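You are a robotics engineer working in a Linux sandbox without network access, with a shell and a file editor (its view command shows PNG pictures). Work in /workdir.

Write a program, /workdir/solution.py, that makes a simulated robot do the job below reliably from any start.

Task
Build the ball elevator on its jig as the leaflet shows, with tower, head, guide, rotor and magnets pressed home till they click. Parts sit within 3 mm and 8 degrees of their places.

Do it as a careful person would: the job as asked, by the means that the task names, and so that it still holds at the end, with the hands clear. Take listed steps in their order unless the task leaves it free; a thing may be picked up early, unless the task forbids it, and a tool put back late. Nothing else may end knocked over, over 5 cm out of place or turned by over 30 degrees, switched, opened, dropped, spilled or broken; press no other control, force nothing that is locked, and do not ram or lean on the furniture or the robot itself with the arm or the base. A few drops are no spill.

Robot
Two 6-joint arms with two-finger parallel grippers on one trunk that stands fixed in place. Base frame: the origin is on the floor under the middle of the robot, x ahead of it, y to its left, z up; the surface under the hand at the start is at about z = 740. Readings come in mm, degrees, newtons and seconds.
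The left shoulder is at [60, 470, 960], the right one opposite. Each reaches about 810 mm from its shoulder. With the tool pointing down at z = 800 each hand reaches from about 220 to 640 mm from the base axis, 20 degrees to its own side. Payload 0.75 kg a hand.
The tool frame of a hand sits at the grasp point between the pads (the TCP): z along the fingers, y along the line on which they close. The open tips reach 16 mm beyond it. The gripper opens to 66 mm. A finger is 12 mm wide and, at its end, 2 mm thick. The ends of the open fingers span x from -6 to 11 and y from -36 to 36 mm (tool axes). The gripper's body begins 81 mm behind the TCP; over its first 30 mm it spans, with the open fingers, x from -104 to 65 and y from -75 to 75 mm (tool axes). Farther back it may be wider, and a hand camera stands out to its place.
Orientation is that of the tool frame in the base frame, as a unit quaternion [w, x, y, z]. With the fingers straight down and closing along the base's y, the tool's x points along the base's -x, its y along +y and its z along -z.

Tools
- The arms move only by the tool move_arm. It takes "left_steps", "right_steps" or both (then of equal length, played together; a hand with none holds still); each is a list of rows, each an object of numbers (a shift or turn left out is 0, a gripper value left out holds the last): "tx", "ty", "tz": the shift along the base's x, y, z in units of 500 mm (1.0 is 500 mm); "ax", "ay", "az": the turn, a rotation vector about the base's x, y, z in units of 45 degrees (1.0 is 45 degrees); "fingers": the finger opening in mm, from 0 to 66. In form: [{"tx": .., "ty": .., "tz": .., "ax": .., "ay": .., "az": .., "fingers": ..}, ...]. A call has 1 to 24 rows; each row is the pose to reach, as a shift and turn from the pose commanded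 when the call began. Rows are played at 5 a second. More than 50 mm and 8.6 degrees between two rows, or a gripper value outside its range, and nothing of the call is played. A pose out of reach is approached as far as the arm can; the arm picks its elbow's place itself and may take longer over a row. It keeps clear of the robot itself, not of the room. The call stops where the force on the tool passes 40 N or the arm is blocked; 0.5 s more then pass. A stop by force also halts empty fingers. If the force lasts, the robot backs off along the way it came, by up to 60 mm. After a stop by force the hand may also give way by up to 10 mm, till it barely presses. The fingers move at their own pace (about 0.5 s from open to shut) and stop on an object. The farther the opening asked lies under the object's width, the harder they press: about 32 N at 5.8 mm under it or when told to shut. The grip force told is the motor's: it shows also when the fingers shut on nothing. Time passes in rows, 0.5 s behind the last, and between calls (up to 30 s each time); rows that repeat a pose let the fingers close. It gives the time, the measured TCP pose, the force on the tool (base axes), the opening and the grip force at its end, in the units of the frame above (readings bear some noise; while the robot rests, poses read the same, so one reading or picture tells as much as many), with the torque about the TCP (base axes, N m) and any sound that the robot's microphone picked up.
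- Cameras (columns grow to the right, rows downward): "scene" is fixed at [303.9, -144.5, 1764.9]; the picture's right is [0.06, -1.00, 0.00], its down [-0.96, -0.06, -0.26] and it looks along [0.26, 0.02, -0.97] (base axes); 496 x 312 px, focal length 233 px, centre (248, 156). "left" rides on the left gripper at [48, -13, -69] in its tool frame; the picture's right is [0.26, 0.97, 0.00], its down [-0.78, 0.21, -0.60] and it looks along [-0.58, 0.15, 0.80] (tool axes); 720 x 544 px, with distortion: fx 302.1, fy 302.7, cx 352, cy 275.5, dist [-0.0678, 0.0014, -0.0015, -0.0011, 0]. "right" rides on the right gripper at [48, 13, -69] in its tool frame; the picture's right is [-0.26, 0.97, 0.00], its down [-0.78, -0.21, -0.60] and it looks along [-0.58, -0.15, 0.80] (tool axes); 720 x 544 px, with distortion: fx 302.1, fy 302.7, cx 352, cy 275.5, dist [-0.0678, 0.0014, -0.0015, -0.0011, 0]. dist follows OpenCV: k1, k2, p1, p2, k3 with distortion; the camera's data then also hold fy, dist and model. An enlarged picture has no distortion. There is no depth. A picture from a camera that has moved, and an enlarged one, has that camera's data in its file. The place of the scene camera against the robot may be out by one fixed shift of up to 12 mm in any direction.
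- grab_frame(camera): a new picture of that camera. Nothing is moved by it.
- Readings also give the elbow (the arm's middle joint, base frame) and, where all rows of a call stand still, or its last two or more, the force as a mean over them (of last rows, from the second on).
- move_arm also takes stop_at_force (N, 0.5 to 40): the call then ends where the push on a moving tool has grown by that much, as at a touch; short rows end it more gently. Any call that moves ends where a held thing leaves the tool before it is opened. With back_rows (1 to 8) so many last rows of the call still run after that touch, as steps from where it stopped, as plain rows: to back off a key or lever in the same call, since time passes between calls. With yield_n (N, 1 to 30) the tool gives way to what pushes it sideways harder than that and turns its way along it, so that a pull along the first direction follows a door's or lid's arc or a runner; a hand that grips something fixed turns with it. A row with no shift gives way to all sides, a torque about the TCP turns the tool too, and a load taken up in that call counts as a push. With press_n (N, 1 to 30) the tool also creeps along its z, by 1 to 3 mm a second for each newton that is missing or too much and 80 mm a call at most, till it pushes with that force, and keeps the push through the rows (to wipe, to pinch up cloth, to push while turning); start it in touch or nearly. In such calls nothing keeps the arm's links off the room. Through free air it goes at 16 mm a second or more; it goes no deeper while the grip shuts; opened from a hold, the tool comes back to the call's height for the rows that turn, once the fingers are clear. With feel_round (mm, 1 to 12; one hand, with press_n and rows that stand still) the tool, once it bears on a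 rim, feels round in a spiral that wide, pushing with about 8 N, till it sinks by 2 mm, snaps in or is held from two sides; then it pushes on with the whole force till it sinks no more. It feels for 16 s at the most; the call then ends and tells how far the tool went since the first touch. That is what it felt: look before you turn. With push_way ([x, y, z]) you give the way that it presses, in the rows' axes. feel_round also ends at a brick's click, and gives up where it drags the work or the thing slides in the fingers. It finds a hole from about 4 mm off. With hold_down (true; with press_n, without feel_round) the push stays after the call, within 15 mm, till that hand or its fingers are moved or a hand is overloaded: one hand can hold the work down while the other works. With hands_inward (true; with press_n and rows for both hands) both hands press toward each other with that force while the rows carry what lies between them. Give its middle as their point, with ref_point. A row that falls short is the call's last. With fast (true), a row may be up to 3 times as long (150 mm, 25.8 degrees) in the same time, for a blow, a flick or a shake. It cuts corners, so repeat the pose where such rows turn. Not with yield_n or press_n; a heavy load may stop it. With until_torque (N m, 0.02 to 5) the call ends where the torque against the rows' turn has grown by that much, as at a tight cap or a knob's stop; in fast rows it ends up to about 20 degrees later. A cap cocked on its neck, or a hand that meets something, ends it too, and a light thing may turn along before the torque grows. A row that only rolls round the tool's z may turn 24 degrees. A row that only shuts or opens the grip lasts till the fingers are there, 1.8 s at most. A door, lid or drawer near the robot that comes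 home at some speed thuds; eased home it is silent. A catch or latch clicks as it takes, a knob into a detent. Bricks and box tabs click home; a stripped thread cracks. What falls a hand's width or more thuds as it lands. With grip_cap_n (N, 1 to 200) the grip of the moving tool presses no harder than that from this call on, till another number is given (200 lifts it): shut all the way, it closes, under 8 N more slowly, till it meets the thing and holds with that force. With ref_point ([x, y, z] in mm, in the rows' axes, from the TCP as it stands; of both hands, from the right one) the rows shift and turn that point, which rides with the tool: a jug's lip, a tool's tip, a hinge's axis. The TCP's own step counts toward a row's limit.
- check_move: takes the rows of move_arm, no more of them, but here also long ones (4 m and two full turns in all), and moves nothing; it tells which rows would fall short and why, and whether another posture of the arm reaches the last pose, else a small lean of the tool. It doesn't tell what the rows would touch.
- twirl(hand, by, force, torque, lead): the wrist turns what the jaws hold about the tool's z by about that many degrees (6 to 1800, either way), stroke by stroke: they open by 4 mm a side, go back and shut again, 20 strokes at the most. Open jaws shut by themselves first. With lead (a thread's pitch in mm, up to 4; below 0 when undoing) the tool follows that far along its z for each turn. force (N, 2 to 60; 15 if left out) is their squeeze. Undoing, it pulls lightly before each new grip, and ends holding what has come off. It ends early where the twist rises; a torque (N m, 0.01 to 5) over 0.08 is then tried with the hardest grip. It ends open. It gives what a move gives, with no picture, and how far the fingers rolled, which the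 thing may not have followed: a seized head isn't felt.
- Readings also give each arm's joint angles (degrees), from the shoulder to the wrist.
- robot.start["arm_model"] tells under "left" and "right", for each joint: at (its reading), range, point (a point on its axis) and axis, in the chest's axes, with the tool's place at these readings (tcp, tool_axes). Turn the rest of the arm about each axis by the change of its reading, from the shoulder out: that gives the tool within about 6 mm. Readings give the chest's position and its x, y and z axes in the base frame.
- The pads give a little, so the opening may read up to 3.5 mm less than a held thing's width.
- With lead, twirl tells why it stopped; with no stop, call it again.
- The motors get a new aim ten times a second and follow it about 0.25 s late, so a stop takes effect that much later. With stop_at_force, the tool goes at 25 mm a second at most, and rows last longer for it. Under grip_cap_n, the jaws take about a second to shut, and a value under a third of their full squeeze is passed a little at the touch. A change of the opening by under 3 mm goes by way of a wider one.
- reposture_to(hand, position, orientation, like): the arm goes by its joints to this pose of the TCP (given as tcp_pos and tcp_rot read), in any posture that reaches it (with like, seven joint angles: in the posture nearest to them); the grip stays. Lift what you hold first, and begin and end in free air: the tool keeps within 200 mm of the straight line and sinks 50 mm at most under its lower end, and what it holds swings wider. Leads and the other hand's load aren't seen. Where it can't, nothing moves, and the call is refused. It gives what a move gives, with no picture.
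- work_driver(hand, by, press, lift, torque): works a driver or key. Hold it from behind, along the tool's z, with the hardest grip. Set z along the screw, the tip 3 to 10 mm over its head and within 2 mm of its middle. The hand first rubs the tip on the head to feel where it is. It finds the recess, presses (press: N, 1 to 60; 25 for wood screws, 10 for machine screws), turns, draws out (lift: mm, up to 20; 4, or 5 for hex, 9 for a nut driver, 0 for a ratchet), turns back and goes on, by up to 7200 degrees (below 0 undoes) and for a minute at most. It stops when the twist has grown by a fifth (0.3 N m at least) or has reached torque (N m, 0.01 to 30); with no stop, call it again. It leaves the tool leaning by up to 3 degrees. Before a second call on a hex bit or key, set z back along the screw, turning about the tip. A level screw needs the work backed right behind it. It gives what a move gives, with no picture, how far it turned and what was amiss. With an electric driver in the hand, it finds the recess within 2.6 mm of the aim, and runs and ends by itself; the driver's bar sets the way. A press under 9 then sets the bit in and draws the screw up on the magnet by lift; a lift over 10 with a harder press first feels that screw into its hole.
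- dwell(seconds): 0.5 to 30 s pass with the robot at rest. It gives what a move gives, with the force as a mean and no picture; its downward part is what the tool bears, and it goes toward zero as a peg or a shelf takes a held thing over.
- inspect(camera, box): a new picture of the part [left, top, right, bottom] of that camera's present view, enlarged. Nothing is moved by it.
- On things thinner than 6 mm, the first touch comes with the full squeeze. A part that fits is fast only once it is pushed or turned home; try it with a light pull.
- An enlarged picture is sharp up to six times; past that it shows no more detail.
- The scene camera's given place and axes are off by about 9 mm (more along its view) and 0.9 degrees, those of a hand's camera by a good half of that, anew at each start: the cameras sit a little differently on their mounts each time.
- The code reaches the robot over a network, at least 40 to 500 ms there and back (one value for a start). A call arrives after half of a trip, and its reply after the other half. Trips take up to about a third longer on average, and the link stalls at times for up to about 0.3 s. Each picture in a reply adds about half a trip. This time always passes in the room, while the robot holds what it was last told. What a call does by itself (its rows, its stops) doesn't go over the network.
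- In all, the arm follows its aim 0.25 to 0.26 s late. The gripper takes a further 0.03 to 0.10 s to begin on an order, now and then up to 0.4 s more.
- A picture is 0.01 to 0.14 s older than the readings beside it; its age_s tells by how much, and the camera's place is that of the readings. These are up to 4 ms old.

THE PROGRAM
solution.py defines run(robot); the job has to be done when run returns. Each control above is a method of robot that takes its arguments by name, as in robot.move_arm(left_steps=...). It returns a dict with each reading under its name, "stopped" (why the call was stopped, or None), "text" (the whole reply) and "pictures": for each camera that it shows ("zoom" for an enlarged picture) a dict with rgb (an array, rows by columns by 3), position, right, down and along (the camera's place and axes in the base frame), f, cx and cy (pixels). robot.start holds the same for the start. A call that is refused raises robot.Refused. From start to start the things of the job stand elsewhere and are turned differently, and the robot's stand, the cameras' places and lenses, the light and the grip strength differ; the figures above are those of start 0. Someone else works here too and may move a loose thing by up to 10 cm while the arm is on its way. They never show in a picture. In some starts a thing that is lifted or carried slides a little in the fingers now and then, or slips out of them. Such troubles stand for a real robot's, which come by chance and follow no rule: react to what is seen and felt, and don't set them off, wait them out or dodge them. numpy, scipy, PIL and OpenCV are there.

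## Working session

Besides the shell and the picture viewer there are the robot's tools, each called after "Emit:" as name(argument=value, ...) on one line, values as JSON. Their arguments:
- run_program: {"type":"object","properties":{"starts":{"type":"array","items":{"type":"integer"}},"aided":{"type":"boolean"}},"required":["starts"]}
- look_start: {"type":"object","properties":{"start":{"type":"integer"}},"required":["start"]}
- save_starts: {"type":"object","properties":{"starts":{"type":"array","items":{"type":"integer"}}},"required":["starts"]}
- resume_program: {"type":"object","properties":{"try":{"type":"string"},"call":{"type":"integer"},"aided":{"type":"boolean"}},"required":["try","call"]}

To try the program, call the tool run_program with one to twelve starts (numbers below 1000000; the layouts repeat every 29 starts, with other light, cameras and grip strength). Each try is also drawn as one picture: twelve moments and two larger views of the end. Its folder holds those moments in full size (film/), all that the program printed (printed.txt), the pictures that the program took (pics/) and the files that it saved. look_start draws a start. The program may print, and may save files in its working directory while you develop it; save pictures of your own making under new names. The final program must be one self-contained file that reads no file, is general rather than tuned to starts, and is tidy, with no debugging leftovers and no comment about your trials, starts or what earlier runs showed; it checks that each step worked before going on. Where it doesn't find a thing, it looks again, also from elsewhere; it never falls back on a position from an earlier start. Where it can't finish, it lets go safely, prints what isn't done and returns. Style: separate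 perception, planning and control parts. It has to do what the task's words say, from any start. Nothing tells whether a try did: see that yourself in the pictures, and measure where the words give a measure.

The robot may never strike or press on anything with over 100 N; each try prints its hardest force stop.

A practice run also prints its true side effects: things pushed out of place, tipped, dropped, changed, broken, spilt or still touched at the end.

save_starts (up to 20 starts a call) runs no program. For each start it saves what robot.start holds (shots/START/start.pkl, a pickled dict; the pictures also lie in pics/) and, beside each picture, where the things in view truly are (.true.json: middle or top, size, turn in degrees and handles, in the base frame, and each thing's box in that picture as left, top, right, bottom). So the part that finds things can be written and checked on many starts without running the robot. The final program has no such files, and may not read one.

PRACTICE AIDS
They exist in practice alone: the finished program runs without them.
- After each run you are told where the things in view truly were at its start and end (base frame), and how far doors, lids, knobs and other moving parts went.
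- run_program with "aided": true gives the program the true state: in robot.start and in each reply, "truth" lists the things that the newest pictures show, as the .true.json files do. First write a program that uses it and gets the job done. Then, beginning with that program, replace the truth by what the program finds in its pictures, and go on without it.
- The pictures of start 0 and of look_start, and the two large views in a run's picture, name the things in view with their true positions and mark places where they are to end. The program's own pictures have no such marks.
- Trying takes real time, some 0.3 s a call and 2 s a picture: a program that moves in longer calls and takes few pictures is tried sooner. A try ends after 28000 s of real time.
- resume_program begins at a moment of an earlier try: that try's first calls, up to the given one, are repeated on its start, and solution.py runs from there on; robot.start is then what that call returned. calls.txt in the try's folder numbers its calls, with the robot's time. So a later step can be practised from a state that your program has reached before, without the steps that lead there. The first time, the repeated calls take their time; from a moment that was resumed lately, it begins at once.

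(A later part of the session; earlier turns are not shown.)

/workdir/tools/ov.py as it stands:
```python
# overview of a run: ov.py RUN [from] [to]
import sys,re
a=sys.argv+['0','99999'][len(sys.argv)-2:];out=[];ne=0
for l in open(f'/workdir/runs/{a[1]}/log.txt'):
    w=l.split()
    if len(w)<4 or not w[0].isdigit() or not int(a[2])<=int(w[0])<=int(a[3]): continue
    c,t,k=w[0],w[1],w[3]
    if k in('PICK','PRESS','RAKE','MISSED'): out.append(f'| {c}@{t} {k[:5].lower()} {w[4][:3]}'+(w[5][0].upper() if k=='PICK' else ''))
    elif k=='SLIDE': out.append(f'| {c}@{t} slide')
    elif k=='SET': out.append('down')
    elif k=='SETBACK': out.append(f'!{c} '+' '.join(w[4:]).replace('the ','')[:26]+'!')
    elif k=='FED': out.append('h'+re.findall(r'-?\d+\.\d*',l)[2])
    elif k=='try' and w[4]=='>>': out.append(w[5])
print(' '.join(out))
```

Emit:
run_program(starts=[48,51,54,57,98,58,72,65,67,70,30,32])

```text
start 48: the program ran to its end; ended at 1910 s after 1017 calls; force stops 0; side effects: none; picture: runs/049_start48/film.png
truly, at the start (base frame, mm): elevator jig middle [517.0, -4.0, 747.0], turned 22.0 degrees; elevator foot middle [292.0, -216.0, 747.0], turned 87.0 degrees; motor cover middle [407.0, -406.0, 745.0], turned -150.0 degrees; gear motor middle [487.0, -237.0, 752.0], turned -29.0 degrees; elevator tower middle [444.0, -151.0, 780.0], turned 153.0 degrees; chute head middle [597.0, -139.0, 772.0], turned 2.0 degrees; curved ball guide middle [613.0, 344.0, 753.0], turned -157.0 degrees; three-armed rotor middle [352.0, 6.0, 751.0], turned 178.0 degrees; rod magnet middle [636.0, 416.0, 747.0], turned 27.0 degrees; rod magnet middle [584.0, 139.0, 747.0], turned -138.0 degrees; rod magnet middle [429.0, 138.0, 751.0], turned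 -47.0 degrees; rotor parts tray middle [419.0, 228.0, 746.0], turned -87.0 degrees; elevator parts tray middle [435.0, -240.0, 749.0], turned -90.0 degrees
truly, at the end (base frame, mm): elevator jig middle [480.0, 12.0, 747.0], turned 79.0 degrees; elevator foot middle [480.0, 13.0, 756.0], turned 79.0 degrees; gear motor middle [482.0, 21.0, 826.0], turned -102.0 degrees; elevator tower middle [484.0, 34.0, 790.0], turned 79.0 degrees; chute head middle [481.0, 27.0, 851.0], turned 79.0 degrees; curved ball guide middle [474.0, 12.0, 886.0], turned 79.0 degrees; three-armed rotor middle [478.0, -2.0, 813.0], turned -106.0 degrees; rod magnet middle [479.0, 1.0, 778.0], turned -178.0 degrees; rod magnet middle [518.0, -9.0, 849.0], turned 172.0 degrees; rod magnet middle [438.0, 4.0, 848.0], turned 172.0 degrees; elevator parts tray middle [435.0, -240.0, 749.0], turned -90.0 degrees; rotor parts tray middle [419.0, 228.0, 746.0], turned -87.0 degrees
Starting a step over: stopped in row 18 (right hand): the held thing left the tool; the commanded pose is now the measured one
[] 1 setbacks; cpu 116 MB 214 real 1711

start 51: the program ran to its end; ended at 1478 s after 870 calls; force stops 0; side effects: none; picture: runs/049_start51/film.png
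truly, at the start (base frame, mm): elevator jig middle [515.0, -49.0, 747.0], turned -116.0 degrees; elevator foot middle [342.0, -294.0, 751.0], turned 163.0 degrees; motor cover middle [237.0, -152.0, 745.0], turned 125.0 degrees; gear motor middle [437.0, -287.0, 752.0], turned -31.0 degrees; elevator tower middle [676.0, -382.0, 776.0], turned -46.0 degrees; chute head middle [378.0, -438.0, 772.0], turned -118.0 degrees; curved ball guide middle [473.0, 404.0, 753.0], turned 14.0 degrees; three-armed rotor middle [283.0, -37.0, 751.0], turned -43.0 degrees; rod magnet middle [349.0, 107.0, 751.0], turned -65.0 degrees; rod magnet middle [491.0, 63.0, 747.0], turned -45.0 degrees; rod magnet middle [592.0, 233.0, 747.0], turned 134.0 degrees; rotor parts tray middle [385.0, 180.0, 746.0], turned -90.0 degrees; elevator parts tray middle [385.0, -290.0, 749.0], turned -90.0 degrees
truly, at the end (base frame, mm): elevator jig middle [451.0, -70.0, 747.0], turned -95.0 degrees; elevator foot middle [451.0, -70.0, 756.0], turned -95.0 degrees; motor cover middle [448.0, -106.0, 823.0], turned -96.0 degrees; gear motor middle [451.0, -78.0, 826.0], turned 85.0 degrees; elevator tower middle [449.0, -91.0, 790.0], turned -96.0 degrees; chute head middle [451.0, -84.0, 851.0], turned -96.0 degrees; curved ball guide middle [455.0, -68.0, 886.0], turned -95.0 degrees; three-armed rotor middle [463.0, -55.0, 830.0], turned 176.0 degrees; rod magnet middle [494.0, -58.0, 848.0], turned 180.0 degrees; rod magnet middle [413.0, -49.0, 848.0], turned 178.0 degrees; rod magnet middle [452.0, -59.0, 777.0], turned 1.0 degrees; elevator parts tray middle [385.0, -290.0, 749.0], turned -90.0 degrees; rotor parts tray middle [385.0, 180.0, 746.0], turned -90.0 degrees
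[] 0 setbacks; cpu 94 MB 226 real 1287

start 54: the program ran to its end; ended at 2039 s after 1076 calls; force stops 0; side effects: none; picture: runs/049_start54/film.png
truly, at the start (base frame, mm): elevator jig middle [569.0, -21.0, 747.0], turned 5.0 degrees; elevator foot middle [366.0, -187.0, 751.0], turned -86.0 degrees; motor cover middle [332.0, -339.0, 749.0], turned 92.0 degrees; gear motor middle [475.0, -226.0, 752.0], turned -31.0 degrees; elevator tower middle [275.0, -35.0, 776.0], turned -178.0 degrees; chute head middle [676.0, -335.0, 772.0], turned 158.0 degrees; curved ball guide middle [674.0, 337.0, 753.0], turned 100.0 degrees; three-armed rotor middle [372.0, 173.0, 755.0], turned 2.0 degrees; rod magnet middle [627.0, 348.0, 747.0], turned -100.0 degrees; rod magnet middle [573.0, 169.0, 747.0], turned 12.0 degrees; rod magnet middle [301.0, 9.0, 747.0], turned 106.0 degrees; elevator parts tray middle [424.0, -229.0, 749.0], turned -90.0 degrees; rotor parts tray middle [435.0, 230.0, 746.0], turned -90.0 degrees
truly, at the end (base frame, mm): elevator jig middle [387.0, 28.0, 747.0], turned 82.0 degrees; elevator foot middle [387.0, 28.0, 756.0], turned 83.0 degrees; motor cover middle [392.0, 64.0, 823.0], turned 83.0 degrees; gear motor middle [388.0, 36.0, 826.0], turned -98.0 degrees; elevator tower middle [390.0, 49.0, 790.0], turned 83.0 degrees; chute head middle [388.0, 42.0, 851.0], turned 83.0 degrees; curved ball guide middle [382.0, 26.0, 885.0], turned 83.0 degrees; three-armed rotor middle [375.0, 14.0, 831.0], turned -6.0 degrees; rod magnet middle [385.0, 17.0, 778.0], turned -3.0 degrees; rod magnet middle [425.0, 7.0, 848.0], turned 174.0 degrees; rod magnet middle [345.0, 18.0, 848.0], turned -4.0 degrees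; elevator parts tray middle [424.0, -229.0, 749.0], turned -90.0 degrees; rotor parts tray middle [435.0, 230.0, 746.0], turned -90.0 degrees
Starting a step over: stopped in row 1 (right hand): the held thing left the tool; the commanded pose is now the measured one
[] 1 setbacks; cpu 116 MB 212 real 1793

start 57: the program ran to its end; ended at 1701 s after 1069 calls; force stops 0; side effects: none; picture: runs/049_start57/film.png
truly, at the start (base frame, mm): elevator jig middle [429.0, -73.0, 747.0], turned 79.0 degrees; elevator foot middle [427.0, -248.0, 751.0], turned -86.0 degrees; motor cover middle [631.0, -142.0, 745.0], turned -64.0 degrees; gear motor middle [537.0, -287.0, 752.0], turned -31.0 degrees; elevator tower middle [382.0, -415.0, 776.0], turned -111.0 degrees; chute head middle [568.0, -142.0, 772.0], turned 174.0 degrees; curved ball guide middle [564.0, 72.0, 753.0], turned -142.0 degrees; three-armed rotor middle [585.0, -31.0, 751.0], turned -61.0 degrees; rod magnet middle [447.0, 271.0, 751.0], turned -10.0 degrees; rod magnet middle [671.0, 205.0, 747.0], turned -6.0 degrees; rod magnet middle [335.0, 62.0, 747.0], turned -72.0 degrees; rotor parts tray middle [485.0, 180.0, 746.0], turned -90.0 degrees; elevator parts tray middle [485.0, -290.0, 749.0], turned -90.0 degrees
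truly, at the end (base frame, mm): elevator jig middle [429.0, -73.0, 747.0], turned 78.0 degrees; elevator foot middle [429.0, -73.0, 756.0], turned 78.0 degrees; gear motor middle [431.0, -64.0, 826.0], turned -104.0 degrees; elevator tower middle [433.0, -52.0, 790.0], turned 78.0 degrees; chute head middle [431.0, -57.0, 851.0], turned 78.0 degrees; curved ball guide middle [425.0, -73.0, 886.0], turned 79.0 degrees; three-armed rotor middle [426.0, -87.0, 813.0], turned -94.0 degrees; rod magnet middle [466.0, -96.0, 849.0], turned -15.0 degrees; rod magnet middle [426.0, -85.0, 778.0], turned 171.0 degrees; rod magnet middle [386.0, -79.0, 849.0], turned 172.0 degrees; elevator parts tray middle [485.0, -290.0, 749.0], turned -90.0 degrees
Starting a step over: stopped in row 8 (right hand): the held thing left the tool; the commanded pose is now the measured one
[] 1 setbacks; cpu 121 MB 231 real 1594

start 98: the program ran to its end; ended at 2484 s after 1638 calls; force stops 0; side effects: tall magnet2 is still touched; picture: runs/049_start98/film.png
truly, at the start (base frame, mm): elevator jig middle [539.0, -13.0, 747.0], turned -78.0 degrees; elevator foot middle [371.0, -214.0, 751.0], turned -101.0 degrees; motor cover middle [487.0, -356.0, 747.0], turned 90.0 degrees; gear motor middle [487.0, -237.0, 752.0], turned -31.0 degrees; elevator tower middle [335.0, -94.0, 776.0], turned -106.0 degrees; chute head middle [328.0, -20.0, 772.0], turned 36.0 degrees; curved ball guide middle [397.0, 323.0, 754.0], turned 149.0 degrees; three-armed rotor middle [368.0, 221.0, 755.0], turned -51.0 degrees; rod magnet middle [459.0, 97.0, 747.0], turned -3.0 degrees; rod magnet middle [514.0, 126.0, 745.0], turned -3.0 degrees; rod magnet middle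 [575.0, 171.0, 747.0], turned 59.0 degrees; rotor parts tray middle [432.0, 251.0, 746.0], turned -86.0 degrees; elevator parts tray middle [435.0, -240.0, 749.0], turned -90.0 degrees
truly, at the end (base frame, mm): elevator jig middle [457.0, -35.0, 747.0], turned -84.0 degrees; elevator foot middle [457.0, -35.0, 756.0], turned -84.0 degrees; motor cover middle [461.0, -71.0, 823.0], turned -84.0 degrees; gear motor middle [457.0, -43.0, 826.0], turned 93.0 degrees; elevator tower middle [459.0, -56.0, 790.0], turned -84.0 degrees; chute head middle [460.0, -49.0, 851.0], turned -83.0 degrees; curved ball guide middle [461.0, -32.0, 885.0], turned -83.0 degrees; three-armed rotor middle [465.0, -17.0, 830.0], turned -172.0 degrees; rod magnet middle [496.0, -14.0, 848.0], turned -173.0 degrees; rod magnet middle [459.0, 83.0, 892.0], turned -179.0 degrees; rod magnet middle [455.0, -22.0, 778.0], turned -177.0 degrees; elevator parts tray middle [435.0, -240.0, 749.0], turned -90.0 degrees; rotor parts tray middle [433.0, 251.0, 746.0], turned -86.0 degrees; ball elevator leaflet middle [821.0, 85.0, 873.0], turned -84.0 degrees
Starting a step over: the magnet didn't go in
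Starting a step over: the magnet didn't go in
Starting a step over: the magnet didn't go in
Starting a step over: the magnet didn't go in
Starting a step over: the elevator isn't where it was
['1 magnet not in'] 5 setbacks; cpu 191 MB 213 real 2602

start 58: the program ran to its end; ended at 1424 s after 892 calls; force stops 0; side effects: none; picture: runs/049_start58/film.png
truly, at the start (base frame, mm): elevator jig middle [367.0, -129.0, 747.0], turned -178.0 degrees; elevator foot middle [606.0, -90.0, 747.0], turned 22.0 degrees; motor cover middle [577.0, -295.0, 745.0], turned 143.0 degrees; gear motor middle [487.0, -337.0, 752.0], turned -30.0 degrees; elevator tower middle [284.0, -400.0, 776.0], turned 149.0 degrees; chute head middle [281.0, -320.0, 772.0], turned -33.0 degrees; curved ball guide middle [601.0, -178.0, 753.0], turned -7.0 degrees; three-armed rotor middle [413.0, 140.0, 755.0], turned 66.0 degrees; rod magnet middle [582.0, 15.0, 747.0], turned 10.0 degrees; rod magnet middle [660.0, 130.0, 747.0], turned 33.0 degrees; rotor parts tray middle [433.0, 97.0, 746.0], turned -81.0 degrees; elevator parts tray middle [435.0, -340.0, 749.0], turned -90.0 degrees
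truly, at the end (base frame, mm): elevator jig middle [354.0, -134.0, 747.0], turned 147.0 degrees; elevator foot middle [354.0, -134.0, 756.0], turned 147.0 degrees; motor cover middle [324.0, -114.0, 823.0], turned 147.0 degrees; gear motor middle [347.0, -129.0, 826.0], turned -35.0 degrees; elevator tower middle [336.0, -122.0, 790.0], turned 147.0 degrees; chute head middle [341.0, -127.0, 851.0], turned 148.0 degrees; curved ball guide middle [353.0, -138.0, 885.0], turned 148.0 degrees; three-armed rotor middle [362.0, -150.0, 831.0], turned 60.0 degrees; rod magnet middle [365.0, -140.0, 778.0], turned 56.0 degrees; rod magnet middle [388.0, -107.0, 849.0], turned -139.0 degrees; rod magnet middle [346.0, -176.0, 848.0], turned -118.0 degrees; elevator parts tray middle [434.0, -340.0, 749.0], turned -90.0 degrees
[] 0 setbacks; cpu 97 MB 246 real 1256

start 72: the program ran to its end; ended at 1798 s after 1072 calls; force stops 0; side effects: none; picture: runs/049_start72/film.png
truly, at the start (base frame, mm): elevator jig middle [454.0, -145.0, 747.0], turned 9.0 degrees; elevator foot middle [370.0, -506.0, 747.0], turned 139.0 degrees; motor cover middle [638.0, -401.0, 745.0], turned -30.0 degrees; gear motor middle [487.0, -337.0, 752.0], turned -30.0 degrees; elevator tower middle [571.0, -165.0, 776.0], turned 83.0 degrees; chute head middle [613.0, 144.0, 772.0], turned -62.0 degrees; curved ball guide middle [423.0, 108.0, 753.0], turned 156.0 degrees; three-armed rotor middle [381.0, 220.0, 755.0], turned 118.0 degrees; rod magnet middle [583.0, 270.0, 747.0], turned -37.0 degrees; rod magnet middle [363.0, -58.0, 747.0], turned -8.0 degrees; rod magnet middle [331.0, -68.0, 747.0], turned -82.0 degrees; elevator parts tray middle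 [435.0, -340.0, 749.0], turned -90.0 degrees; rotor parts tray middle [408.0, 179.0, 746.0], turned -75.0 degrees
truly, at the end (base frame, mm): elevator jig middle [443.0, -93.0, 747.0], turned 78.0 degrees; elevator foot middle [443.0, -92.0, 756.0], turned 78.0 degrees; motor cover middle [451.0, -57.0, 823.0], turned 78.0 degrees; gear motor middle [445.0, -84.0, 826.0], turned -104.0 degrees; elevator tower middle [447.0, -71.0, 790.0], turned 78.0 degrees; chute head middle [444.0, -77.0, 851.0], turned 78.0 degrees; curved ball guide middle [438.0, -93.0, 885.0], turned 77.0 degrees; three-armed rotor middle [450.0, -109.0, 831.0], turned 168.0 degrees; rod magnet middle [441.0, -105.0, 778.0], turned -14.0 degrees; rod magnet middle [400.0, -99.0, 848.0], turned 167.0 degrees; rod magnet middle [480.0, -115.0, 849.0], turned 169.0 degrees; elevator parts tray middle [435.0, -340.0, 749.0], turned -90.0 degrees; rotor parts tray middle [408.0, 179.0, 746.0], turned -75.0 degrees
[] 0 setbacks; cpu 124 MB 236 real 1643

start 65: the program ran to its end; ended at 1387 s after 914 calls; force stops 0; side effects: none; picture: runs/049_start65/film.png
truly, at the start (base frame, mm): elevator jig middle [602.0, -115.0, 747.0], turned -12.0 degrees; elevator foot middle [314.0, -89.0, 747.0], turned 24.0 degrees; motor cover middle [342.0, -321.0, 749.0], turned 61.0 degrees; gear motor middle [487.0, -337.0, 752.0], turned -30.0 degrees; elevator tower middle [423.0, -496.0, 776.0], turned -121.0 degrees; chute head middle [406.0, -263.0, 776.0], turned -131.0 degrees; curved ball guide middle [640.0, 173.0, 753.0], turned -148.0 degrees; three-armed rotor middle [408.0, 151.0, 755.0], turned 30.0 degrees; rod magnet middle [581.0, 56.0, 747.0], turned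 71.0 degrees; rod magnet middle [284.0, 65.0, 747.0], turned 168.0 degrees; elevator parts tray middle [435.0, -340.0, 749.0], turned -90.0 degrees; rotor parts tray middle [435.0, 130.0, 746.0], turned -90.0 degrees
truly, at the end (base frame, mm): elevator jig middle [438.0, -94.0, 747.0], turned -82.0 degrees; elevator foot middle [439.0, -94.0, 756.0], turned -82.0 degrees; motor cover middle [444.0, -129.0, 823.0], turned -81.0 degrees; gear motor middle [440.0, -103.0, 826.0], turned 97.0 degrees; elevator tower middle [442.0, -115.0, 790.0], turned -81.0 degrees; chute head middle [442.0, -109.0, 851.0], turned -80.0 degrees; curved ball guide middle [442.0, -92.0, 886.0], turned -80.0 degrees; three-armed rotor middle [426.0, -80.0, 831.0], turned 7.0 degrees; rod magnet middle [396.0, -85.0, 848.0], turned -174.0 degrees; rod magnet middle [476.0, -73.0, 849.0], turned 7.0 degrees; elevator parts tray middle [435.0, -340.0, 749.0], turned -90.0 degrees
[] 0 setbacks; cpu 100 MB 218 real 1243

start 67: the program ran to its end; ended at 2541 s after 1759 calls; force stops 0; side effects: tall magnet2 is still touched; picture: runs/049_start67/film.png
truly, at the start (base frame, mm): elevator jig middle [527.0, 19.0, 747.0], turned -164.0 degrees; elevator foot middle [588.0, -385.0, 747.0], turned 77.0 degrees; motor cover middle [546.0, -93.0, 745.0], turned -103.0 degrees; gear motor middle [487.0, -237.0, 752.0], turned -31.0 degrees; elevator tower middle [438.0, -379.0, 776.0], turned 63.0 degrees; chute head middle [364.0, -275.0, 776.0], turned 22.0 degrees; curved ball guide middle [677.0, 301.0, 753.0], turned 75.0 degrees; three-armed rotor middle [459.0, 263.0, 755.0], turned 83.0 degrees; rod magnet middle [550.0, 150.0, 747.0], turned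 116.0 degrees; rod magnet middle [411.0, 101.0, 745.0], turned 5.0 degrees; rod magnet middle [366.0, -8.0, 747.0], turned 116.0 degrees; elevator parts tray middle [435.0, -240.0, 749.0], turned -90.0 degrees; rotor parts tray middle [435.0, 230.0, 746.0], turned -90.0 degrees
truly, at the end (base frame, mm): elevator jig middle [459.0, -18.0, 747.0], turned -91.0 degrees; elevator foot middle [459.0, -18.0, 756.0], turned -91.0 degrees; motor cover middle [458.0, -54.0, 823.0], turned -90.0 degrees; gear motor middle [458.0, -27.0, 826.0], turned 90.0 degrees; elevator tower middle [458.0, -39.0, 790.0], turned -90.0 degrees; chute head middle [460.0, -33.0, 851.0], turned -90.0 degrees; curved ball guide middle [463.0, -17.0, 886.0], turned -90.0 degrees; three-armed rotor middle [459.0, -3.0, 814.0], turned 78.0 degrees; rod magnet middle [556.0, 150.0, 747.0], turned 113.0 degrees; rod magnet middle [459.0, 10.0, 778.0], turned -180.0 degrees; rod magnet middle [366.0, -8.0, 747.0], turned 116.0 degrees; rotor parts tray middle [441.0, 247.0, 746.0], turned -90.0 degrees; elevator parts tray middle [435.0, -240.0, 749.0], turned -90.0 degrees; ball elevator leaflet middle [784.0, -33.0, 873.0], turned -99.0 degrees
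Starting a step over: the magnet didn't go in
Starting a step over: the magnet didn't go in
Starting a step over: the magnet didn't go in
Starting a step over: the magnet didn't go in
['3 magnet not in'] 4 setbacks; cpu 177 MB 224 real 2600

start 70: the program ran to its end; ended at 1504 s after 962 calls; force stops 0; side effects: none; picture: runs/049_start70/film.png
truly, at the start (base frame, mm): elevator jig middle [610.0, -78.0, 747.0], turned -95.0 degrees; elevator foot middle [317.0, -112.0, 747.0], turned -52.0 degrees; motor cover middle [496.0, -346.0, 749.0], turned -25.0 degrees; gear motor middle [534.0, -295.0, 752.0], turned -23.0 degrees; elevator tower middle [449.0, -83.0, 776.0], turned 169.0 degrees; chute head middle [433.0, 40.0, 772.0], turned -166.0 degrees; curved ball guide middle [608.0, 319.0, 755.0], turned -89.0 degrees; three-armed rotor middle [432.0, 241.0, 755.0], turned -104.0 degrees; rod magnet middle [607.0, 185.0, 747.0], turned -145.0 degrees; rod magnet middle [444.0, 160.0, 751.0], turned 122.0 degrees; rod magnet middle [408.0, 154.0, 751.0], turned 41.0 degrees; elevator parts tray middle [483.0, -304.0, 749.0], turned -83.0 degrees; rotor parts tray middle [467.0, 204.0, 746.0], turned -88.0 degrees
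truly, at the end (base frame, mm): elevator jig middle [506.0, -59.0, 747.0], turned -88.0 degrees; elevator foot middle [506.0, -59.0, 756.0], turned -87.0 degrees; motor cover middle [507.0, -95.0, 823.0], turned -88.0 degrees; gear motor middle [506.0, -68.0, 826.0], turned 92.0 degrees; elevator tower middle [507.0, -80.0, 790.0], turned -87.0 degrees; chute head middle [508.0, -74.0, 851.0], turned -87.0 degrees; curved ball guide middle [510.0, -57.0, 885.0], turned -88.0 degrees; three-armed rotor middle [505.0, -44.0, 813.0], turned 103.0 degrees; rod magnet middle [464.0, -45.0, 848.0], turned 3.0 degrees; rod magnet middle [506.0, -47.0, 778.0], turned 5.0 degrees; rod magnet middle [546.0, -43.0, 849.0], turned -5.0 degrees; elevator parts tray middle [483.0, -304.0, 749.0], turned -83.0 degrees; rotor parts tray middle [467.0, 204.0, 746.0], turned -88.0 degrees
Starting a step over: the jig has been moved
[] 1 setbacks; cpu 100 MB 214 real 1429

start 30: the program ran to its end; ended at 1412 s after 855 calls; force stops 0; side effects: none; picture: runs/049_start30/film.png
truly, at the start (base frame, mm): elevator jig middle [557.0, -22.0, 747.0], turned -21.0 degrees; elevator foot middle [383.0, -233.0, 751.0], turned -80.0 degrees; motor cover middle [644.0, -338.0, 745.0], turned 8.0 degrees; gear motor middle [487.0, -287.0, 752.0], turned -30.0 degrees; elevator tower middle [578.0, -218.0, 776.0], turned 40.0 degrees; chute head middle [403.0, -138.0, 772.0], turned 79.0 degrees; curved ball guide middle [404.0, 347.0, 753.0], turned -16.0 degrees; three-armed rotor middle [300.0, 6.0, 751.0], turned -16.0 degrees; rod magnet middle [377.0, 173.0, 751.0], turned -41.0 degrees; rod magnet middle [363.0, 278.0, 751.0], turned -54.0 degrees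; rod magnet middle [451.0, 139.0, 751.0], turned 143.0 degrees; rotor parts tray middle [435.0, 180.0, 746.0], turned -90.0 degrees; elevator parts tray middle [435.0, -290.0, 749.0], turned -90.0 degrees
truly, at the end (base frame, mm): elevator jig middle [475.0, -34.0, 747.0], turned -75.0 degrees; elevator foot middle [475.0, -34.0, 756.0], turned -75.0 degrees; motor cover middle [484.0, -69.0, 823.0], turned -75.0 degrees; gear motor middle [478.0, -42.0, 826.0], turned 103.0 degrees; elevator tower middle [481.0, -55.0, 790.0], turned -75.0 degrees; chute head middle [480.0, -48.0, 851.0], turned -74.0 degrees; curved ball guide middle [479.0, -32.0, 886.0], turned -74.0 degrees; three-armed rotor middle [482.0, -17.0, 831.0], turned -165.0 degrees; rod magnet middle [432.0, -29.0, 849.0], turned -167.0 degrees; rod magnet middle [473.0, -22.0, 778.0], turned 16.0 degrees; rod magnet middle [511.0, -10.0, 849.0], turned 15.0 degrees; elevator parts tray middle [435.0, -290.0, 749.0], turned -90.0 degrees; rotor parts tray middle [435.0, 180.0, 746.0], turned -90.0 degrees
[] 0 setbacks; cpu 94 MB 224 real 1235

start 32: the program ran to its end; ended at 1669 s after 947 calls; force stops 0; side effects: none; picture: runs/049_start32/film.png
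truly, at the start (base frame, mm): elevator jig middle [523.0, 2.0, 747.0], turned -133.0 degrees; elevator foot middle [308.0, -53.0, 747.0], turned 71.0 degrees; motor cover middle [671.0, -326.0, 745.0], turned -99.0 degrees; gear motor middle [487.0, -237.0, 752.0], turned -30.0 degrees; elevator tower middle [389.0, -174.0, 780.0], turned 143.0 degrees; chute head middle [612.0, -185.0, 772.0], turned -109.0 degrees; curved ball guide middle [436.0, 196.0, 753.0], turned 7.0 degrees; three-armed rotor middle [327.0, 87.0, 751.0], turned 165.0 degrees; rod magnet middle [439.0, 254.0, 751.0], turned 170.0 degrees; rod magnet middle [363.0, 209.0, 751.0], turned -11.0 degrees; rod magnet middle [624.0, 403.0, 747.0], turned -2.0 degrees; rotor parts tray middle [426.0, 258.0, 746.0], turned -90.0 degrees; elevator parts tray middle [435.0, -240.0, 749.0], turned -90.0 degrees
truly, at the end (base frame, mm): elevator jig middle [418.0, -14.0, 747.0], turned -98.0 degrees; elevator foot middle [418.0, -15.0, 756.0], turned -97.0 degrees; motor cover middle [413.0, -50.0, 823.0], turned -98.0 degrees; gear motor middle [417.0, -24.0, 826.0], turned 81.0 degrees; elevator tower middle [415.0, -36.0, 790.0], turned -98.0 degrees; chute head middle [418.0, -30.0, 851.0], turned -97.0 degrees; curved ball guide middle [424.0, -14.0, 886.0], turned -98.0 degrees; three-armed rotor middle [410.0, 2.0, 831.0], turned -9.0 degrees; rod magnet middle [461.0, -5.0, 848.0], turned 172.0 degrees; rod magnet middle [380.0, 6.0, 849.0], turned -8.0 degrees; rod magnet middle [420.0, -3.0, 778.0], turned 175.0 degrees; rotor parts tray middle [425.0, 259.0, 746.0], turned -90.0 degrees; elevator parts tray middle [435.0, -240.0, 749.0], turned -90.0 degrees
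Starting a step over: the jig has been moved
[] 1 setbacks; cpu 97 MB 225 real 1459
```

```bash
cd /workdir; grep -c OK tmp/ma.txt tmp/mb.txt; grep -v "^OK" tmp/ma.txt tmp/mb.txt | cut -c1-220 | head -20; ps aux | grep mock2 | head -3; python3 tools/ov.py 049_start67 | cut -c1-220 | tail -70
```

```text
tmp/ma.txt:16
tmp/mb.txt:27
tmp/ma.txt:FAIL 046_start1 201 18s rot v slide foo tow cov v cov mot hea gui v gui rot !the elevator can't be held !the elevator can't be held [array([ 370., -270.,  755.])]
tmp/ma.txt:FAIL 046_start11 203 15s slide foo tow cov v cov mot hea v hea rot v !the guide can't be reached !the guide can't be reached [array([667.,  41., 751.])]
tmp/ma.txt:FAIL 046_start16 206 5s foo rot v !the tower can't be reached !the tower can't be reached [array([670.,   4., 776.])]
tmp/ma.txt:FAIL 046_start3 209 73s slide foo v foo tow cov v cov mot hea !the guide can't be reached !the guide can't be reached [array([651.,   2., 749.])]
tmp/ma.txt:FAIL 046_start4 210 8s foo tow !the cover can't be reached !the cover can't be reached [array([687., -46., 745.])]
tmp/ma.txt:FAIL 046_start6 211 333s slide slide foo tow cov mot hea v hea gui mag v rake-rot rake-rot rake-rot rake-rot rake-rot rake-rot rake-rot rake-rot rake-rot rake-rot rake-rot rake-rot rake-rot rake-rot rake-rot r
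tmp/ma.txt:  File "/workdir/tools/mock2.py", line 59, in <module>
tmp/ma.txt:    try: j.build()
tmp/ma.txt:         ~~~~~~~^^
tmp/ma.txt:  File "/workdir/src/90_job.py", line 33, in build
tmp/ma.txt:    raise Setback("too many steps had to be done over")
tmp/ma.txt:Setback: too many steps had to be done over
tmp/ma.txt: [array([507., 505., 751.])]
tmp/ma.txt:FAIL 047_start33 214 28s foo tow cov v cov mot hea gui rot v rot mag !the magnet can't be reached !the magnet can't be reached [array([343., -71., 779.]), array([680.,  28., 748.]), array([589., 363., 748.])]
tmp/ma.txt:FAIL 047_start35 216 12s slide mag v !the foot can't be reached !the foot can't be reached [array([676.,   5., 747.])]
tmp/ma.txt:FAIL 047_start37 218 46s foo v slide foo tow cov mot hea gui rot mag mag !the magnet can't be reached !the magnet can't be reached [array([439., -51., 779.]), array([480., -48., 850.]), array([659.,  12., 748.
tmp/ma.txt:FAIL 047_start38 219 27s slide foo v foo tow cov v cov mot hea mag v mag v !the guide can't be reached !the guide can't be reached [array([632.,  57., 753.])]
tmp/ma.txt:FAIL 047_start39 220 19s slide foo tow cov v cov mot hea gui v gui !the rotor can't be reached !the rotor can't be reached [array([717., -25., 751.])]
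tmp/ma.txt:FAIL 047_start40 221 22s slide foo tow cov v cov mot hea mag v !the guide can't be reached !the guide can't be reached [array([648., 101., 751.])]
tmp/ma.txt:FAIL 047_start43 223 20s slide foo rot v !the tower can't be reached !the tower can't be reached [array([572., -44., 759.])]
agent    14297  0.0  0.0   4320  2636 ?        S    22:31   0:00 grep mock2
| 174@314 slide | 205@371 slide | 236@420 slide | 266@465 slide | 297@512 slide | 327@556 slide | 356@601 slide | 387@648 slide | 417@692 slide | 446@735 slide | 478@783 slide | 523@853 pick fooR h0.4 | 581@937 pick towR
```

```bash
cd /workdir; python3 tools/ov.py 049_start98 | cut -c1-220 | tail -62
```

```text
| 171@314 slide | 211@381 pick fooR h0.3 | 255@442 pick towR SNAP h10.8 h0.1 h0.1 h0.1 | 329@522 pick covR down | 359@573 pick covR h-0.4 | 410@643 pick motR h10.3 h0.4 | 478@732 pick heaR SNAP h0.2 | 527@809 pick guiL d
```

```bash
cd /workdir; python3 tools/ov.py 049_start67 | fold -w 220; echo; python3 tools/ov.py 049_start98 | fold -w 220
```

```text
| 174@314 slide | 205@371 slide | 236@420 slide | 266@465 slide | 297@512 slide | 327@556 slide | 356@601 slide | 387@648 slide | 417@692 slide | 446@735 slide | 478@783 slide | 523@853 pick fooR h0.4 | 581@937 pick towR
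 SNAP h-0.6 | 621@990 pick covR down | 653@1047 pick covL h0.6 | 708@1120 pick motR h0.4 | 769@1198 pick heaR SNAP h-0.1 | 812@1258 pick guiL down | 842@1308 pick guiR SNAP h-0. | 880@1366 pick rotL SNAP h-1.1 | 941@1453
 pick magL down | 970@1502 pick magL h0.8 h0.6 h0.5 h1.7 h-0.8 !1093 magnet didn't go in! down | 1126@1705 press hea | 1157@1749 pick magL h0.6 h1.1 h-0.7 h-0.5 h4.2 !1282 magnet didn't go in! down | 1315@1950 press hea 
| 1347@1996 pick magL h0.7 h0.9 h1.1 h0.7 h3.7 !1484 magnet didn't go in! down | 1517@2213 press hea | 1549@2259 pick magL h-0.3 h-0.7 h0.3 h0.1 h-0.9 !1674 magnet didn't go in! down | 1708@2465 press hea | 1740@2509 pic
k magL

| 171@314 slide | 211@381 pick fooR h0.3 | 255@442 pick towR SNAP h10.8 h0.1 h0.1 h0.1 | 329@522 pick covR down | 359@573 pick covR h-0.4 | 410@643 pick motR h10.3 h0.4 | 478@732 pick heaR SNAP h0.2 | 527@809 pick guiL d
own | 557@865 pick guiR SNAP h0.3 | 597@924 pick rotL SNAP h-0.7 | 655@1008 pick magL SNAP h-1.1 | 713@1097 pick magL | 717@1109 misse mag | 738@1145 pick magL SNAP h-1.8 | 805@1256 rake mag | 827@1301 pick magL down | 8
59@1360 pick magL down | 895@1425 pick magL h0.2 h0.2 h1.1 h0.1 h0.8 !1032 magnet didn't go in! down | 1068@1671 pick magL h1.5 h0.3 h-5.8 h-0. h0.3 !1207 magnet didn't go in! down | 1239@1911 pick magL h1. h0.6 h0.7 h0.
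7 h0.6 !1371 magnet didn't go in! down | 1404@2145 pick magL h-0.2 h-0.6 h0.1 h-0.7 h-0.1 !1530 magnet didn't go in! down | 1562@2371 pick magL h-6.5 !1630 elevator isn't where it wa!
```

```bash
cd /workdir; cat tools/lg.sh; cat tmp/mq.py | head -40; ls runs/049_start67; grep -v "^OK" tmp/mb.txt | grep FAIL | grep -o "!the [a-z]* can't be [a-z]* \[.*" | cut -c1-150
```

```text
#!/bin/bash
# compact log view: lg.sh RUN [from-call] [to-call]
awk -v a=${2:-0} -v b=${3:-99999} '($1+0>=a && $1+0<=b) || ($1!~/^[0-9]+$/ && b==99999)' /workdir/runs/$1/log.txt | awk '/   try /{printf " %s=%s%s",$5,$6,($7=="True"?"+":"");next}{printf "\n%s",$0}' | tr -s ' ' | cut -c1-${W:-220}; echo
import glob,re,collections
D=collections.defaultdict(list)
for r in sorted(glob.glob('/workdir/runs/04[78]_*')):
    cur=None
    for l in open(r+'/log.txt'):
        if 'PICK' in l or 'PRESS' in l:
            cur=None
            if 'PICK magnet' in l:
                a=float(re.findall(r'\[\s*(-?[\d.]+)',l)[0]);cur=[r.split('start')[1]+l.split('magnet ')[1][0]];D[a].append(cur);n=0
        if cur is None: continue
        if 'try q' in l and '/' not in l.split()[-1] and n<3: cur.append(l.split()[-1]);n+=1
        if 'SET DOWN' in l: cur.append('D');cur=None
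        elif 'SNAP' in l: cur.append('S')
        elif 'FED' in l: cur.append('f')
for a in sorted(D): print(a,' | '.join(' '.join(c) for c in D[a]))
calls.txt
film
film.png
kept.pkl
kept.stream
log.txt
moves.pkl
pics
printed.txt
solution.py
state_0.pkl
state_1093.pkl
state_1110.pkl
state_1126.pkl
state_1157.pkl
state_1282.pkl
state_1299.pkl
state_1315.pkl
state_1347.pkl
state_1484.pkl
state_1501.pkl
state_1517.pkl
state_1549.pkl
state_1674.pkl
state_1691.pkl
state_1708.pkl
state_174.pkl
state_1740.pkl
state_205.pkl
state_236.pkl
state_266.pkl
state_297.pkl
state_327.pkl
state_356.pkl
state_387.pkl
state_417.pkl
state_446.pkl
state_478.pkl
state_523.pkl
state_581.pkl
state_621.pkl
state_653.pkl
state_708.pkl
state_769.pkl
state_812.pkl
state_842.pkl
state_880.pkl
state_941.pkl
state_970.pkl
!the magnet can't be reached [array([685.,  79., 745.]), array([677., 349., 748.]), array([290.,  18., 748.])]
!the guide can't be reached [array([682.,   4., 754.])]
!the cover can't be reached [array([ 690., -100.,  745.])]
!the tower can't be reached [array([ 705., -498.,  755.])]
!the cover can't be reached [array([660., -22., 745.])]
!the foot can't be reached [array([ 648., -122.,  747.])]
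!the foot can't be reached [array([ 712., -199.,  747.])]
!the rotor can't be reached [array([745., 100., 751.])]
!the cover can't be reached [array([672.,  42., 745.])]
!the rotor can't be reached [array([666.,  13., 751.])]
```

```bash
cd /workdir; W=330 tools/lg.sh 049_start67 765 1160 | cut -c1-330
```

```text
 769 1198 87 audit 1 mot 62 z-0.0 1.0/0 foo 77 z-0.1 0.4/1 cov 98 z-0.2 0.2/1 tow 83 z0.3 0.3/1
 769 1198 87 SAVED 769
 769 1198 87 route head 1.19 0.55 0.64 best [ inf 0.49] [0.82 0.64]
 769 1198 87 PICK head right [-0.34 0. -0.94] [0. 1. 0.] 40.15
 772 1206 87 glance head 0.96 [ 0.4 0.19 -0.06] 0.24 t=.0,-.6,1.0
 775 1209 87 glance head 0.93 [-0.4 0.21 -0.11] 0.94 t=.1,-.1,.4
 779 1215 87 gripped head 39.40 40.15 [-0.19 0.21 -0.36 -0.05 -0.07 -0.02] q=79/88
 781 1217 87 hold head 39.40 [ 0. -0.3 0.1 0.8 0.3 0.4] q=84/87
 785 1222 87 line up 0.91 [ 0.4 0.6 -0.2] q=86/88
 791 1226 88 line up 0.89 [-0.7 1.4 0.2] [ 0.6 -0.5 0.2 -0.5 -0.6 -0.1] he2=82 he0=73 he1=85 t=.5,1.0,.1 t=-.4,-.8,-2.2 t=-.4,.5,.6 e=.1,-.8,-.9 e=-.1,-.7,-1.0 e=.3,-.7,-2.6 0N=5.1/0.7 2N=4.9/0.7 4N=4.6/0.9 7N=3.4/0.9 7N=1.9/0.7 7N=0.9/0.7 >>=SNAP 7N=-0.3/0.5
 805 1244 88 FED head [-0.1 -0.5 -0.1 0. 0.3 -0.2] 2 0
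 812 1258 88 audit 2 mot -1 z-0.0 0.0/0 foo 80 z0.5 0.6/1 cov 93 z-0.1 0.9/3 tow 73 z0.0 0.1/1 hea 78 z-0.1 0.2/0
 812 1258 88 SAVED 812
 812 1258 89 route guide 1.59 0.83 inf best [0.77 inf] [1.06 0.81]
 812 1258 89 PICK guide left [-0.5 0. -0.87] [ 0. -1. 0.] 13.30
 816 1268 89 glance guide 0.81 [-0.31 0. -0.34] 0.60 t=.3,-.4,1.3
 819 1272 90 glance guide 0.82 [ 0.08 -0.24 -0.22] 0.12 t=-.4,-.6,.2
 823 1278 90 gripped guide 12.40 13.30 [ 0.42 0.68 -0.27 -0.05 0.09 0.23] q=36/84
 825 1280 90 hold guide 12.40 [-0.9 0.2 -0.1 -1.7 -0.2 -0.5]
 825 1280 90 SET DOWN [315.08 64.67 751.47] q=88/88 0N=7.2/0.5 0N=5.4/0.4 0N=4.9/0.4 2N=4.9/0.4
 842 1308 93 poses guide [0.84 0.84 0.84 0.84 0.11]
 842 1308 93 pinpoint guide 0.84 [1.5, 20.0] [314.88 64.12 751.52] rise 2.18
 842 1308 93 SAVED 842
 842 1308 93 route guide 1.75 0.93 0.81 best [0.96 0.93] [1.06 0.81]
 842 1308 93 PICK guide right [-0.5 0. -0.87] [0. 1. 0.] 13.30
 845 1316 93 glance guide 0.90 [ 0.96 0.65 -0.53] 1.00 t=-.8,2.4,.9 t=-.4,-.7,-.2
 849 1322 93 glance guide 0.89 [ 0.22 0.74 -0.4 ] 1.54 t=-.4,.4,.1
 853 1327 93 gripped guide 12.40 13.30 [ 0.26 -0.08 -0.08 0.15 0.13 0. ] q=36/90
 855 1330 93 hold guide 12.40 [-0.6 -0.5 -0.8 0.8 0. 0.7] q=91/93
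 860 1339 94 line up 0.85 [-0.1 0.6 0.2] q=89/91
 866 1344 94 line up 0.87 [-0.1 0.7 -0.1] [ 0.2 0.1 0.8 -0.1 -1. 0.4] gu2=84 gu0=83 gu1=97 t=.2,.0,-.3 e=.5,-.2,-.3 e=.0,-.1,-1.2 e=.4,-1.2,-6.7 0N=1.0/1.1 >>=SNAP 2N=-0.1/1.3
 873 1353 94 FED guide [-0.7 -1.1 -0. -0.3 -0.3 0.5] 3 0
 880 1366 95 audit 3 mot -1 z-0.0 0.0/0 gui 78 z-0.1 0.3/0 foo 82 z-0.1 0.4/1 cov 90 z0.0 0.7/3 tow 69 z0.1 0.2/1 hea 73 z0.2 0.3/0
 880 1366 95 SAVED 880
 880 1366 96 route rotor 2.93 0.56 2.37 best [0.5 inf] [2.3 inf]
 880 1366 96 PICK rotor left [-0.17 0.3 -0.94] [0.87 0.5 0. ] 15.70
 883 1372 96 glance rotor 0.84 [-0.09 -0.18 0.93] 2.03 t=-.3,1.4,2.1 t=-.6,1.0,.9
 887 1378 96 glance rotor 0.82 [-0.12 0.16 0.47] 2.24 t=-.5,.1,-.3
 891 1383 96 gripped rotor 14.80 15.70 [ 0.78 -0.77 0.15 0.2 0.1 0.4 ] q=40/76
 893 1385 96 hold rotor 14.80 [-0.5 -0.7 0.5 -2.7 0.1 -0.8] q=36/86
 896 1394 96 hold rotor 14.80 [ 0.3 0.5 -0.6 6.3 -0.7 2.9]
 898 1394 97 line up 0.85 [-0.6 0.2 0.3] q=78/74
 904 1398 97 line up 0.78 [-0.5 0.2 0.1] [ 0.1 0.2 -0.3 0.8 0. 0.1] ro2=89 ro0=95 ro1=97
 904 1398 98 STEADY tower 1.41 [-0.87 0. -0.5 ] [ 0. 0. 36.]
 909 1409 98 line up 0.85 [-0.5 0.4 0.2] t=-1.4,.2,1.7 t=1.6,1.1,-.2 t=-.7,.1,.0
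 915 1416 98 line up 0.87 [-0.9 0.2 0.3] t=-.0,.2,-.1
 919 1422 98 gripped tower 41.40 42 [ 0.04 -0.13 0.07 0.06 -0.01 0.47] q=69/66
 923 1423 99 line up 0.82 [-0.8 0.3 -0.1] t=-.9,.8,-.2 t=-.5,.2,.2 e=.0,-.0,-.6 e=.2,-.5,-2.6 0N=4.8/0.2/0.0 0N=3.1/0.6/0.0 0N=1.3/0.2/-0.0 0N=0.3/0.3/0.1 >>=SNAP 0N=-0.7/0.6/0.2
 933 1437 99 FED rotor [-0.2 -0.4 -1.1 -0.2 0. 0.2] 4 0
 941 1453 101 audit 4 rot 96 z-0.1 0.1/1 mot -1 z0.1 0.2/1 gui 82 z-0.2 0.6/1 foo 82 z0.0 0.2/1 cov 94 z-0.0 0.2/2 tow 54 z0.2 0.3/1 hea 72 z0.3 0.4/0
 941 1453 101 SAVED 941
 941 1453 105 route magnet 3.06 2.34 21.74 best [0.95 inf] [2.9 inf]
 941 1453 105 PICK magnet left [-0.87 0. -0.5 ] [0. 1. 0.] 10
 944 1465 105 glance magnet 0.83 [ 0.02 -0.24 0.15] 0.12 t=.0,1.0,-.0
 947 1469 105 glance magnet 0.78 [-0.23 0.05 0.05] 0.08 t=.1,-.3,-.2
 951 1474 105 gripped magnet 8.40 10 [ 0.34 -0.02 0.17 -0.07 0.01 0.29] q=96
 953 1476 105 hold magnet 8.40 [-0.1 0.1 -0.5 0. -0.3 0.1]
 953 1476 105 SET DOWN [372.94 223.27 745.55] q=97
 955 1481 106 hold magnet 8.40 [ 0.2 -0. -0.3 0.1 0.4 0.1] 0N=7.1/1.3 0N=5.5/1.1 0N=5.0/0.4 2N=5.0/0.7
 970 1502 106 poses magnet [0.89 0.38 0.28]
 970 1502 106 pinpoint magnet 0.89 [0.2, 0.15] [374.89 223.56 744. ] rise -0.97
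 970 1502 106 SAVED 970
 970 1502 109 route magnet 3.52 0.63 2.90 best [0.5 inf] [2.9 inf]
 970 1502 109 PICK magnet left [-0.5 0. -0.87] [0. 1. 0.] 10
 973 1511 109 glance magnet 0.97 [-0.11 -0.24 0.03] 0.03 t=-1.0,-.1,.7
 976 1515 109 glance magnet 0.83 [0.11 0.21 0.06] 0.03 t=.4,.9,-.2
 980 1520 109 gripped magnet 8.40 10 [-0.77 0.47 0.23 -0.38 -0.15 0.25] q=93
 982 1522 109 hold magnet 8.40 [-1.1 -0.1 -1. -0. 0. -0. ] q=93
 985 1529 110 hold magnet 8.40 [ 0.1 -0. -0.2 0. -0. 0. ]
 987 1529 110 line up 0.79 [ 0.2 -0.3 -0. ] q=88
 990 1535 110 hold magnet 8.40 [ 0.1 -0. -0.1 0. -0. 0. ]
 993 1535 111 line up 0.79 [-0.2 -0.4 -0.3] [ 0. 0.1 -0.6 0.1 -0.1 -0. ] ma2=69 ma0=64 ma1=91
 993 1535 111 STEADY tower 1.42 [-0.87 0. -0.5 ] [ 0. 0. 36.]
 998 1544 112 line up 0.86 [-0.6 0.3 0.2] t=-.8,-.3,1.0
1002 1549 112 line up 0.86 [-1. 0.1 0.3] t=-.3,.3,.4
1006 1555 112 gripped tower 41.20 42 [ 0.69 0.42 -0.63 -0.08 -0.04 -0.02]
1009 1556 113 line up 0.80 [ 0.2 -0.3 -0.4] t=-1.1,.0,.1 t=-.4,.4,-.8 e=-.5,-.5,-.4 e=-.6,.2,-.9 e=-.5,-.5,-3.7 0N=1.0/0.3/0.0 0N=-0.0/0.6/0.0 0N=-0.8/0.7/0.1 0N=-1.1/0.9/0.1 2N=-2.8/1.1/0.1 2N=-3.6/1.3/0.2 2N=-3.9/1.3/0.2 3N=-4.9/1.4/0.1 3N=-5.2/1.5/0.1 3N=-5.5/1.6/0.1 3N=-5.7/1.7/0.1
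1028 1577 113 line up 0.73 [ 0.2 -0.2 -0.3] 
1028 1577 113 FED magnet [-0.3 -0.1 0.8 0.2 2.6 1.2] 4 0 0N=-0.9/0.6/0.0 0N=-1.7/0.4/0.0 0N=-2.2/0.6/0.1 2N=-3.5/1.1/0.1 2N=-4.0/1.2/0.1 4N=-5.3/1.6/-0.0 4N=-5.8/1.9/0.1 4N=-5.9/2.0/0.1
1039 1588 114 line up 0.73 [-0.1 -0.2 -0.1] 
1039 1588 114 FED magnet [-0.7 0. 0.6 0.4 5.2 1.2] 4 0 q=94
1041 1590 114 hold magnet 8.40 [ 0.2 0. -0.2 -0. -0. -0. ]
1043 1590 114 line up 0.70 [-0. -0.4 -0.3] t=-.2,1.4,.3 t=-.5,-.7,-.4 t=.2,.1,-.1 e=.3,-1.0,-1.2 e=.7,-.9,-2.5 0N=2.9/1.3/0.1 0N=2.2/0.5/0.1 0N=1.8/0.9/0.1 2N=1.0/1.0/0.1 2N=0.6/1.2/0.1 3N=0.2/1.3/0.1 3N=0.2/1.4/0.2
1059 1608 114 line up 0.75 [ 0.1 -0.2 -0.2] 
1059 1608 115 FED magnet [ 0.3 2.3 0.5 -0.5 -0.1 -1.8] 4 0 0N=0.6/2.2/-0.0 2N=-3.5/1.4/-0.1 1N=-5.0/1.4/-0.1 1N=-5.7/1.3/0.0 1N=-6.4/0.9/-0.0 1N=-6.5/0.9/-0.0 3N=-6.9/1.1/0.1 4N=-7.3/1.3/0.0
1070 1619 115 line up 0.79 [ 0. -0.2 -0.1] 
1070 1619 115 FED magnet [-0.7 0.1 1.7 -0.5 2.6 -0.1] 4 0 q=93
1072 1621 115 hold magnet 8.40 [ 0.1 0. -0.1 -0.2 0.4 -0.1]
1074 1621 115 line up 0.78 [ 0.5 -0.5 -0.3] t=-1.5,.0,.9 t=-.3,-.2,.3 e=-.5,-.4,-.7 e=-.8,-.4,-1.1 e=-1.0,-1.9,-4.8 0N=0.1/1.2/-0.0 0N=-0.2/1.1/0.1 2N=-1.1/1.8/-0.0 2N=-1.2/1.9/0.1 3N=-1.3/2.0/0.2
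1088 1637 116 line up 0.72 [ 0.5 -0.4 -0.7] ji0=39
1088 1637 116 FED magnet [-1.1 0.4 -0.8 2. 0.8 0.9] 4 0
1093 1645 116 SETBACK the magnet didn't go in
1093 1645 116 SAVED 1093 jig=0.99/0.67 jig=0.98/0.59 jig=0.90/0.45 jig=0.58/0.63 jig=0.98/0.61 jig=0.99/0.60
1105 1671 118 jig at [458.69 -22.48] -91.50
1109 1679 119 audit 4 rot 93 z1.2 1.2/1 mot -1 z-1.5 1.5/10 gui 96 z-0.2 0.5/1 foo 86 z-0.1 0.4/1 cov 92 z-0.1 0.2/1 tow 80 z0.2 0.3/1 hea 81 z2.1 2.3/9 q=95
1110 1679 119 hold magnet 8.40 [ 0. -0. -0.1 -0. -0.2 -0. ]
1110 1679 119 SAVED 1110
1110 1679 120 SET DOWN [375. 225. 744.] q=95
1112 1684 120 hold magnet 8.40 [-0. -0. -0. 0. -0.2 0. ] 0N=6.0/2.0 0N=5.8/0.7 2N=5.9/0.5
1126 1705 121 poses magnet [0.85 0.84 0.41 0.4 0.39]
1126 1705 121 pinpoint magnet 0.85 [0.2, 0.15] [375.05 225.76 744. ] rise -1.13
1126 1705 121 SAVED 1126
1126 1705 121 PRESS head [1.33 1.23]
1130 1712 122 line up 0.87 [0. 1.9 0.8] t=-.1,1.6,.0
1134 1716 122 line up 0.87 [0.2 2. 0.7] t=-1.3,-1.0,1.7 t=.1,-.2,.6
1139 1723 122 gripped head 39.40 40.15 [ 0.03 0.55 -0.5 -0.06 0.06 -0.07] 0N=1.5/0.6 2N=1.0/0.7 2N=1.0/0.7 4N=0.7/0.6 7N=0.4/0.6 11N=-0.8/0.3 11N=-0.8/0.3 15N=-1.0/0.3 16N=-1.2/1.1
1157 1749 123 audit 4 rot 93 z0.1 0.2/1 mot -1 z0.1 0.2/1 gui 88 z-0.3 0.5/1 foo 82 z0.1 0.4/1 cov 87 z0.2 0.5/2 tow 66 z0.2 0.3/1 hea 69 z0.2 0.3/0
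1157 1749 123 SAVED 1157
1157 1749 125 route magnet 3.72 0.83 2.90 best [0.5 inf] [2.9 inf]
1157 1749 126 PICK magnet left [-0.5 0. -0.87] [0. 1. 0.] 10
1160 1758 126 glance magnet 0.96 [ 0.19 -0.24 0.03] 0.05
```

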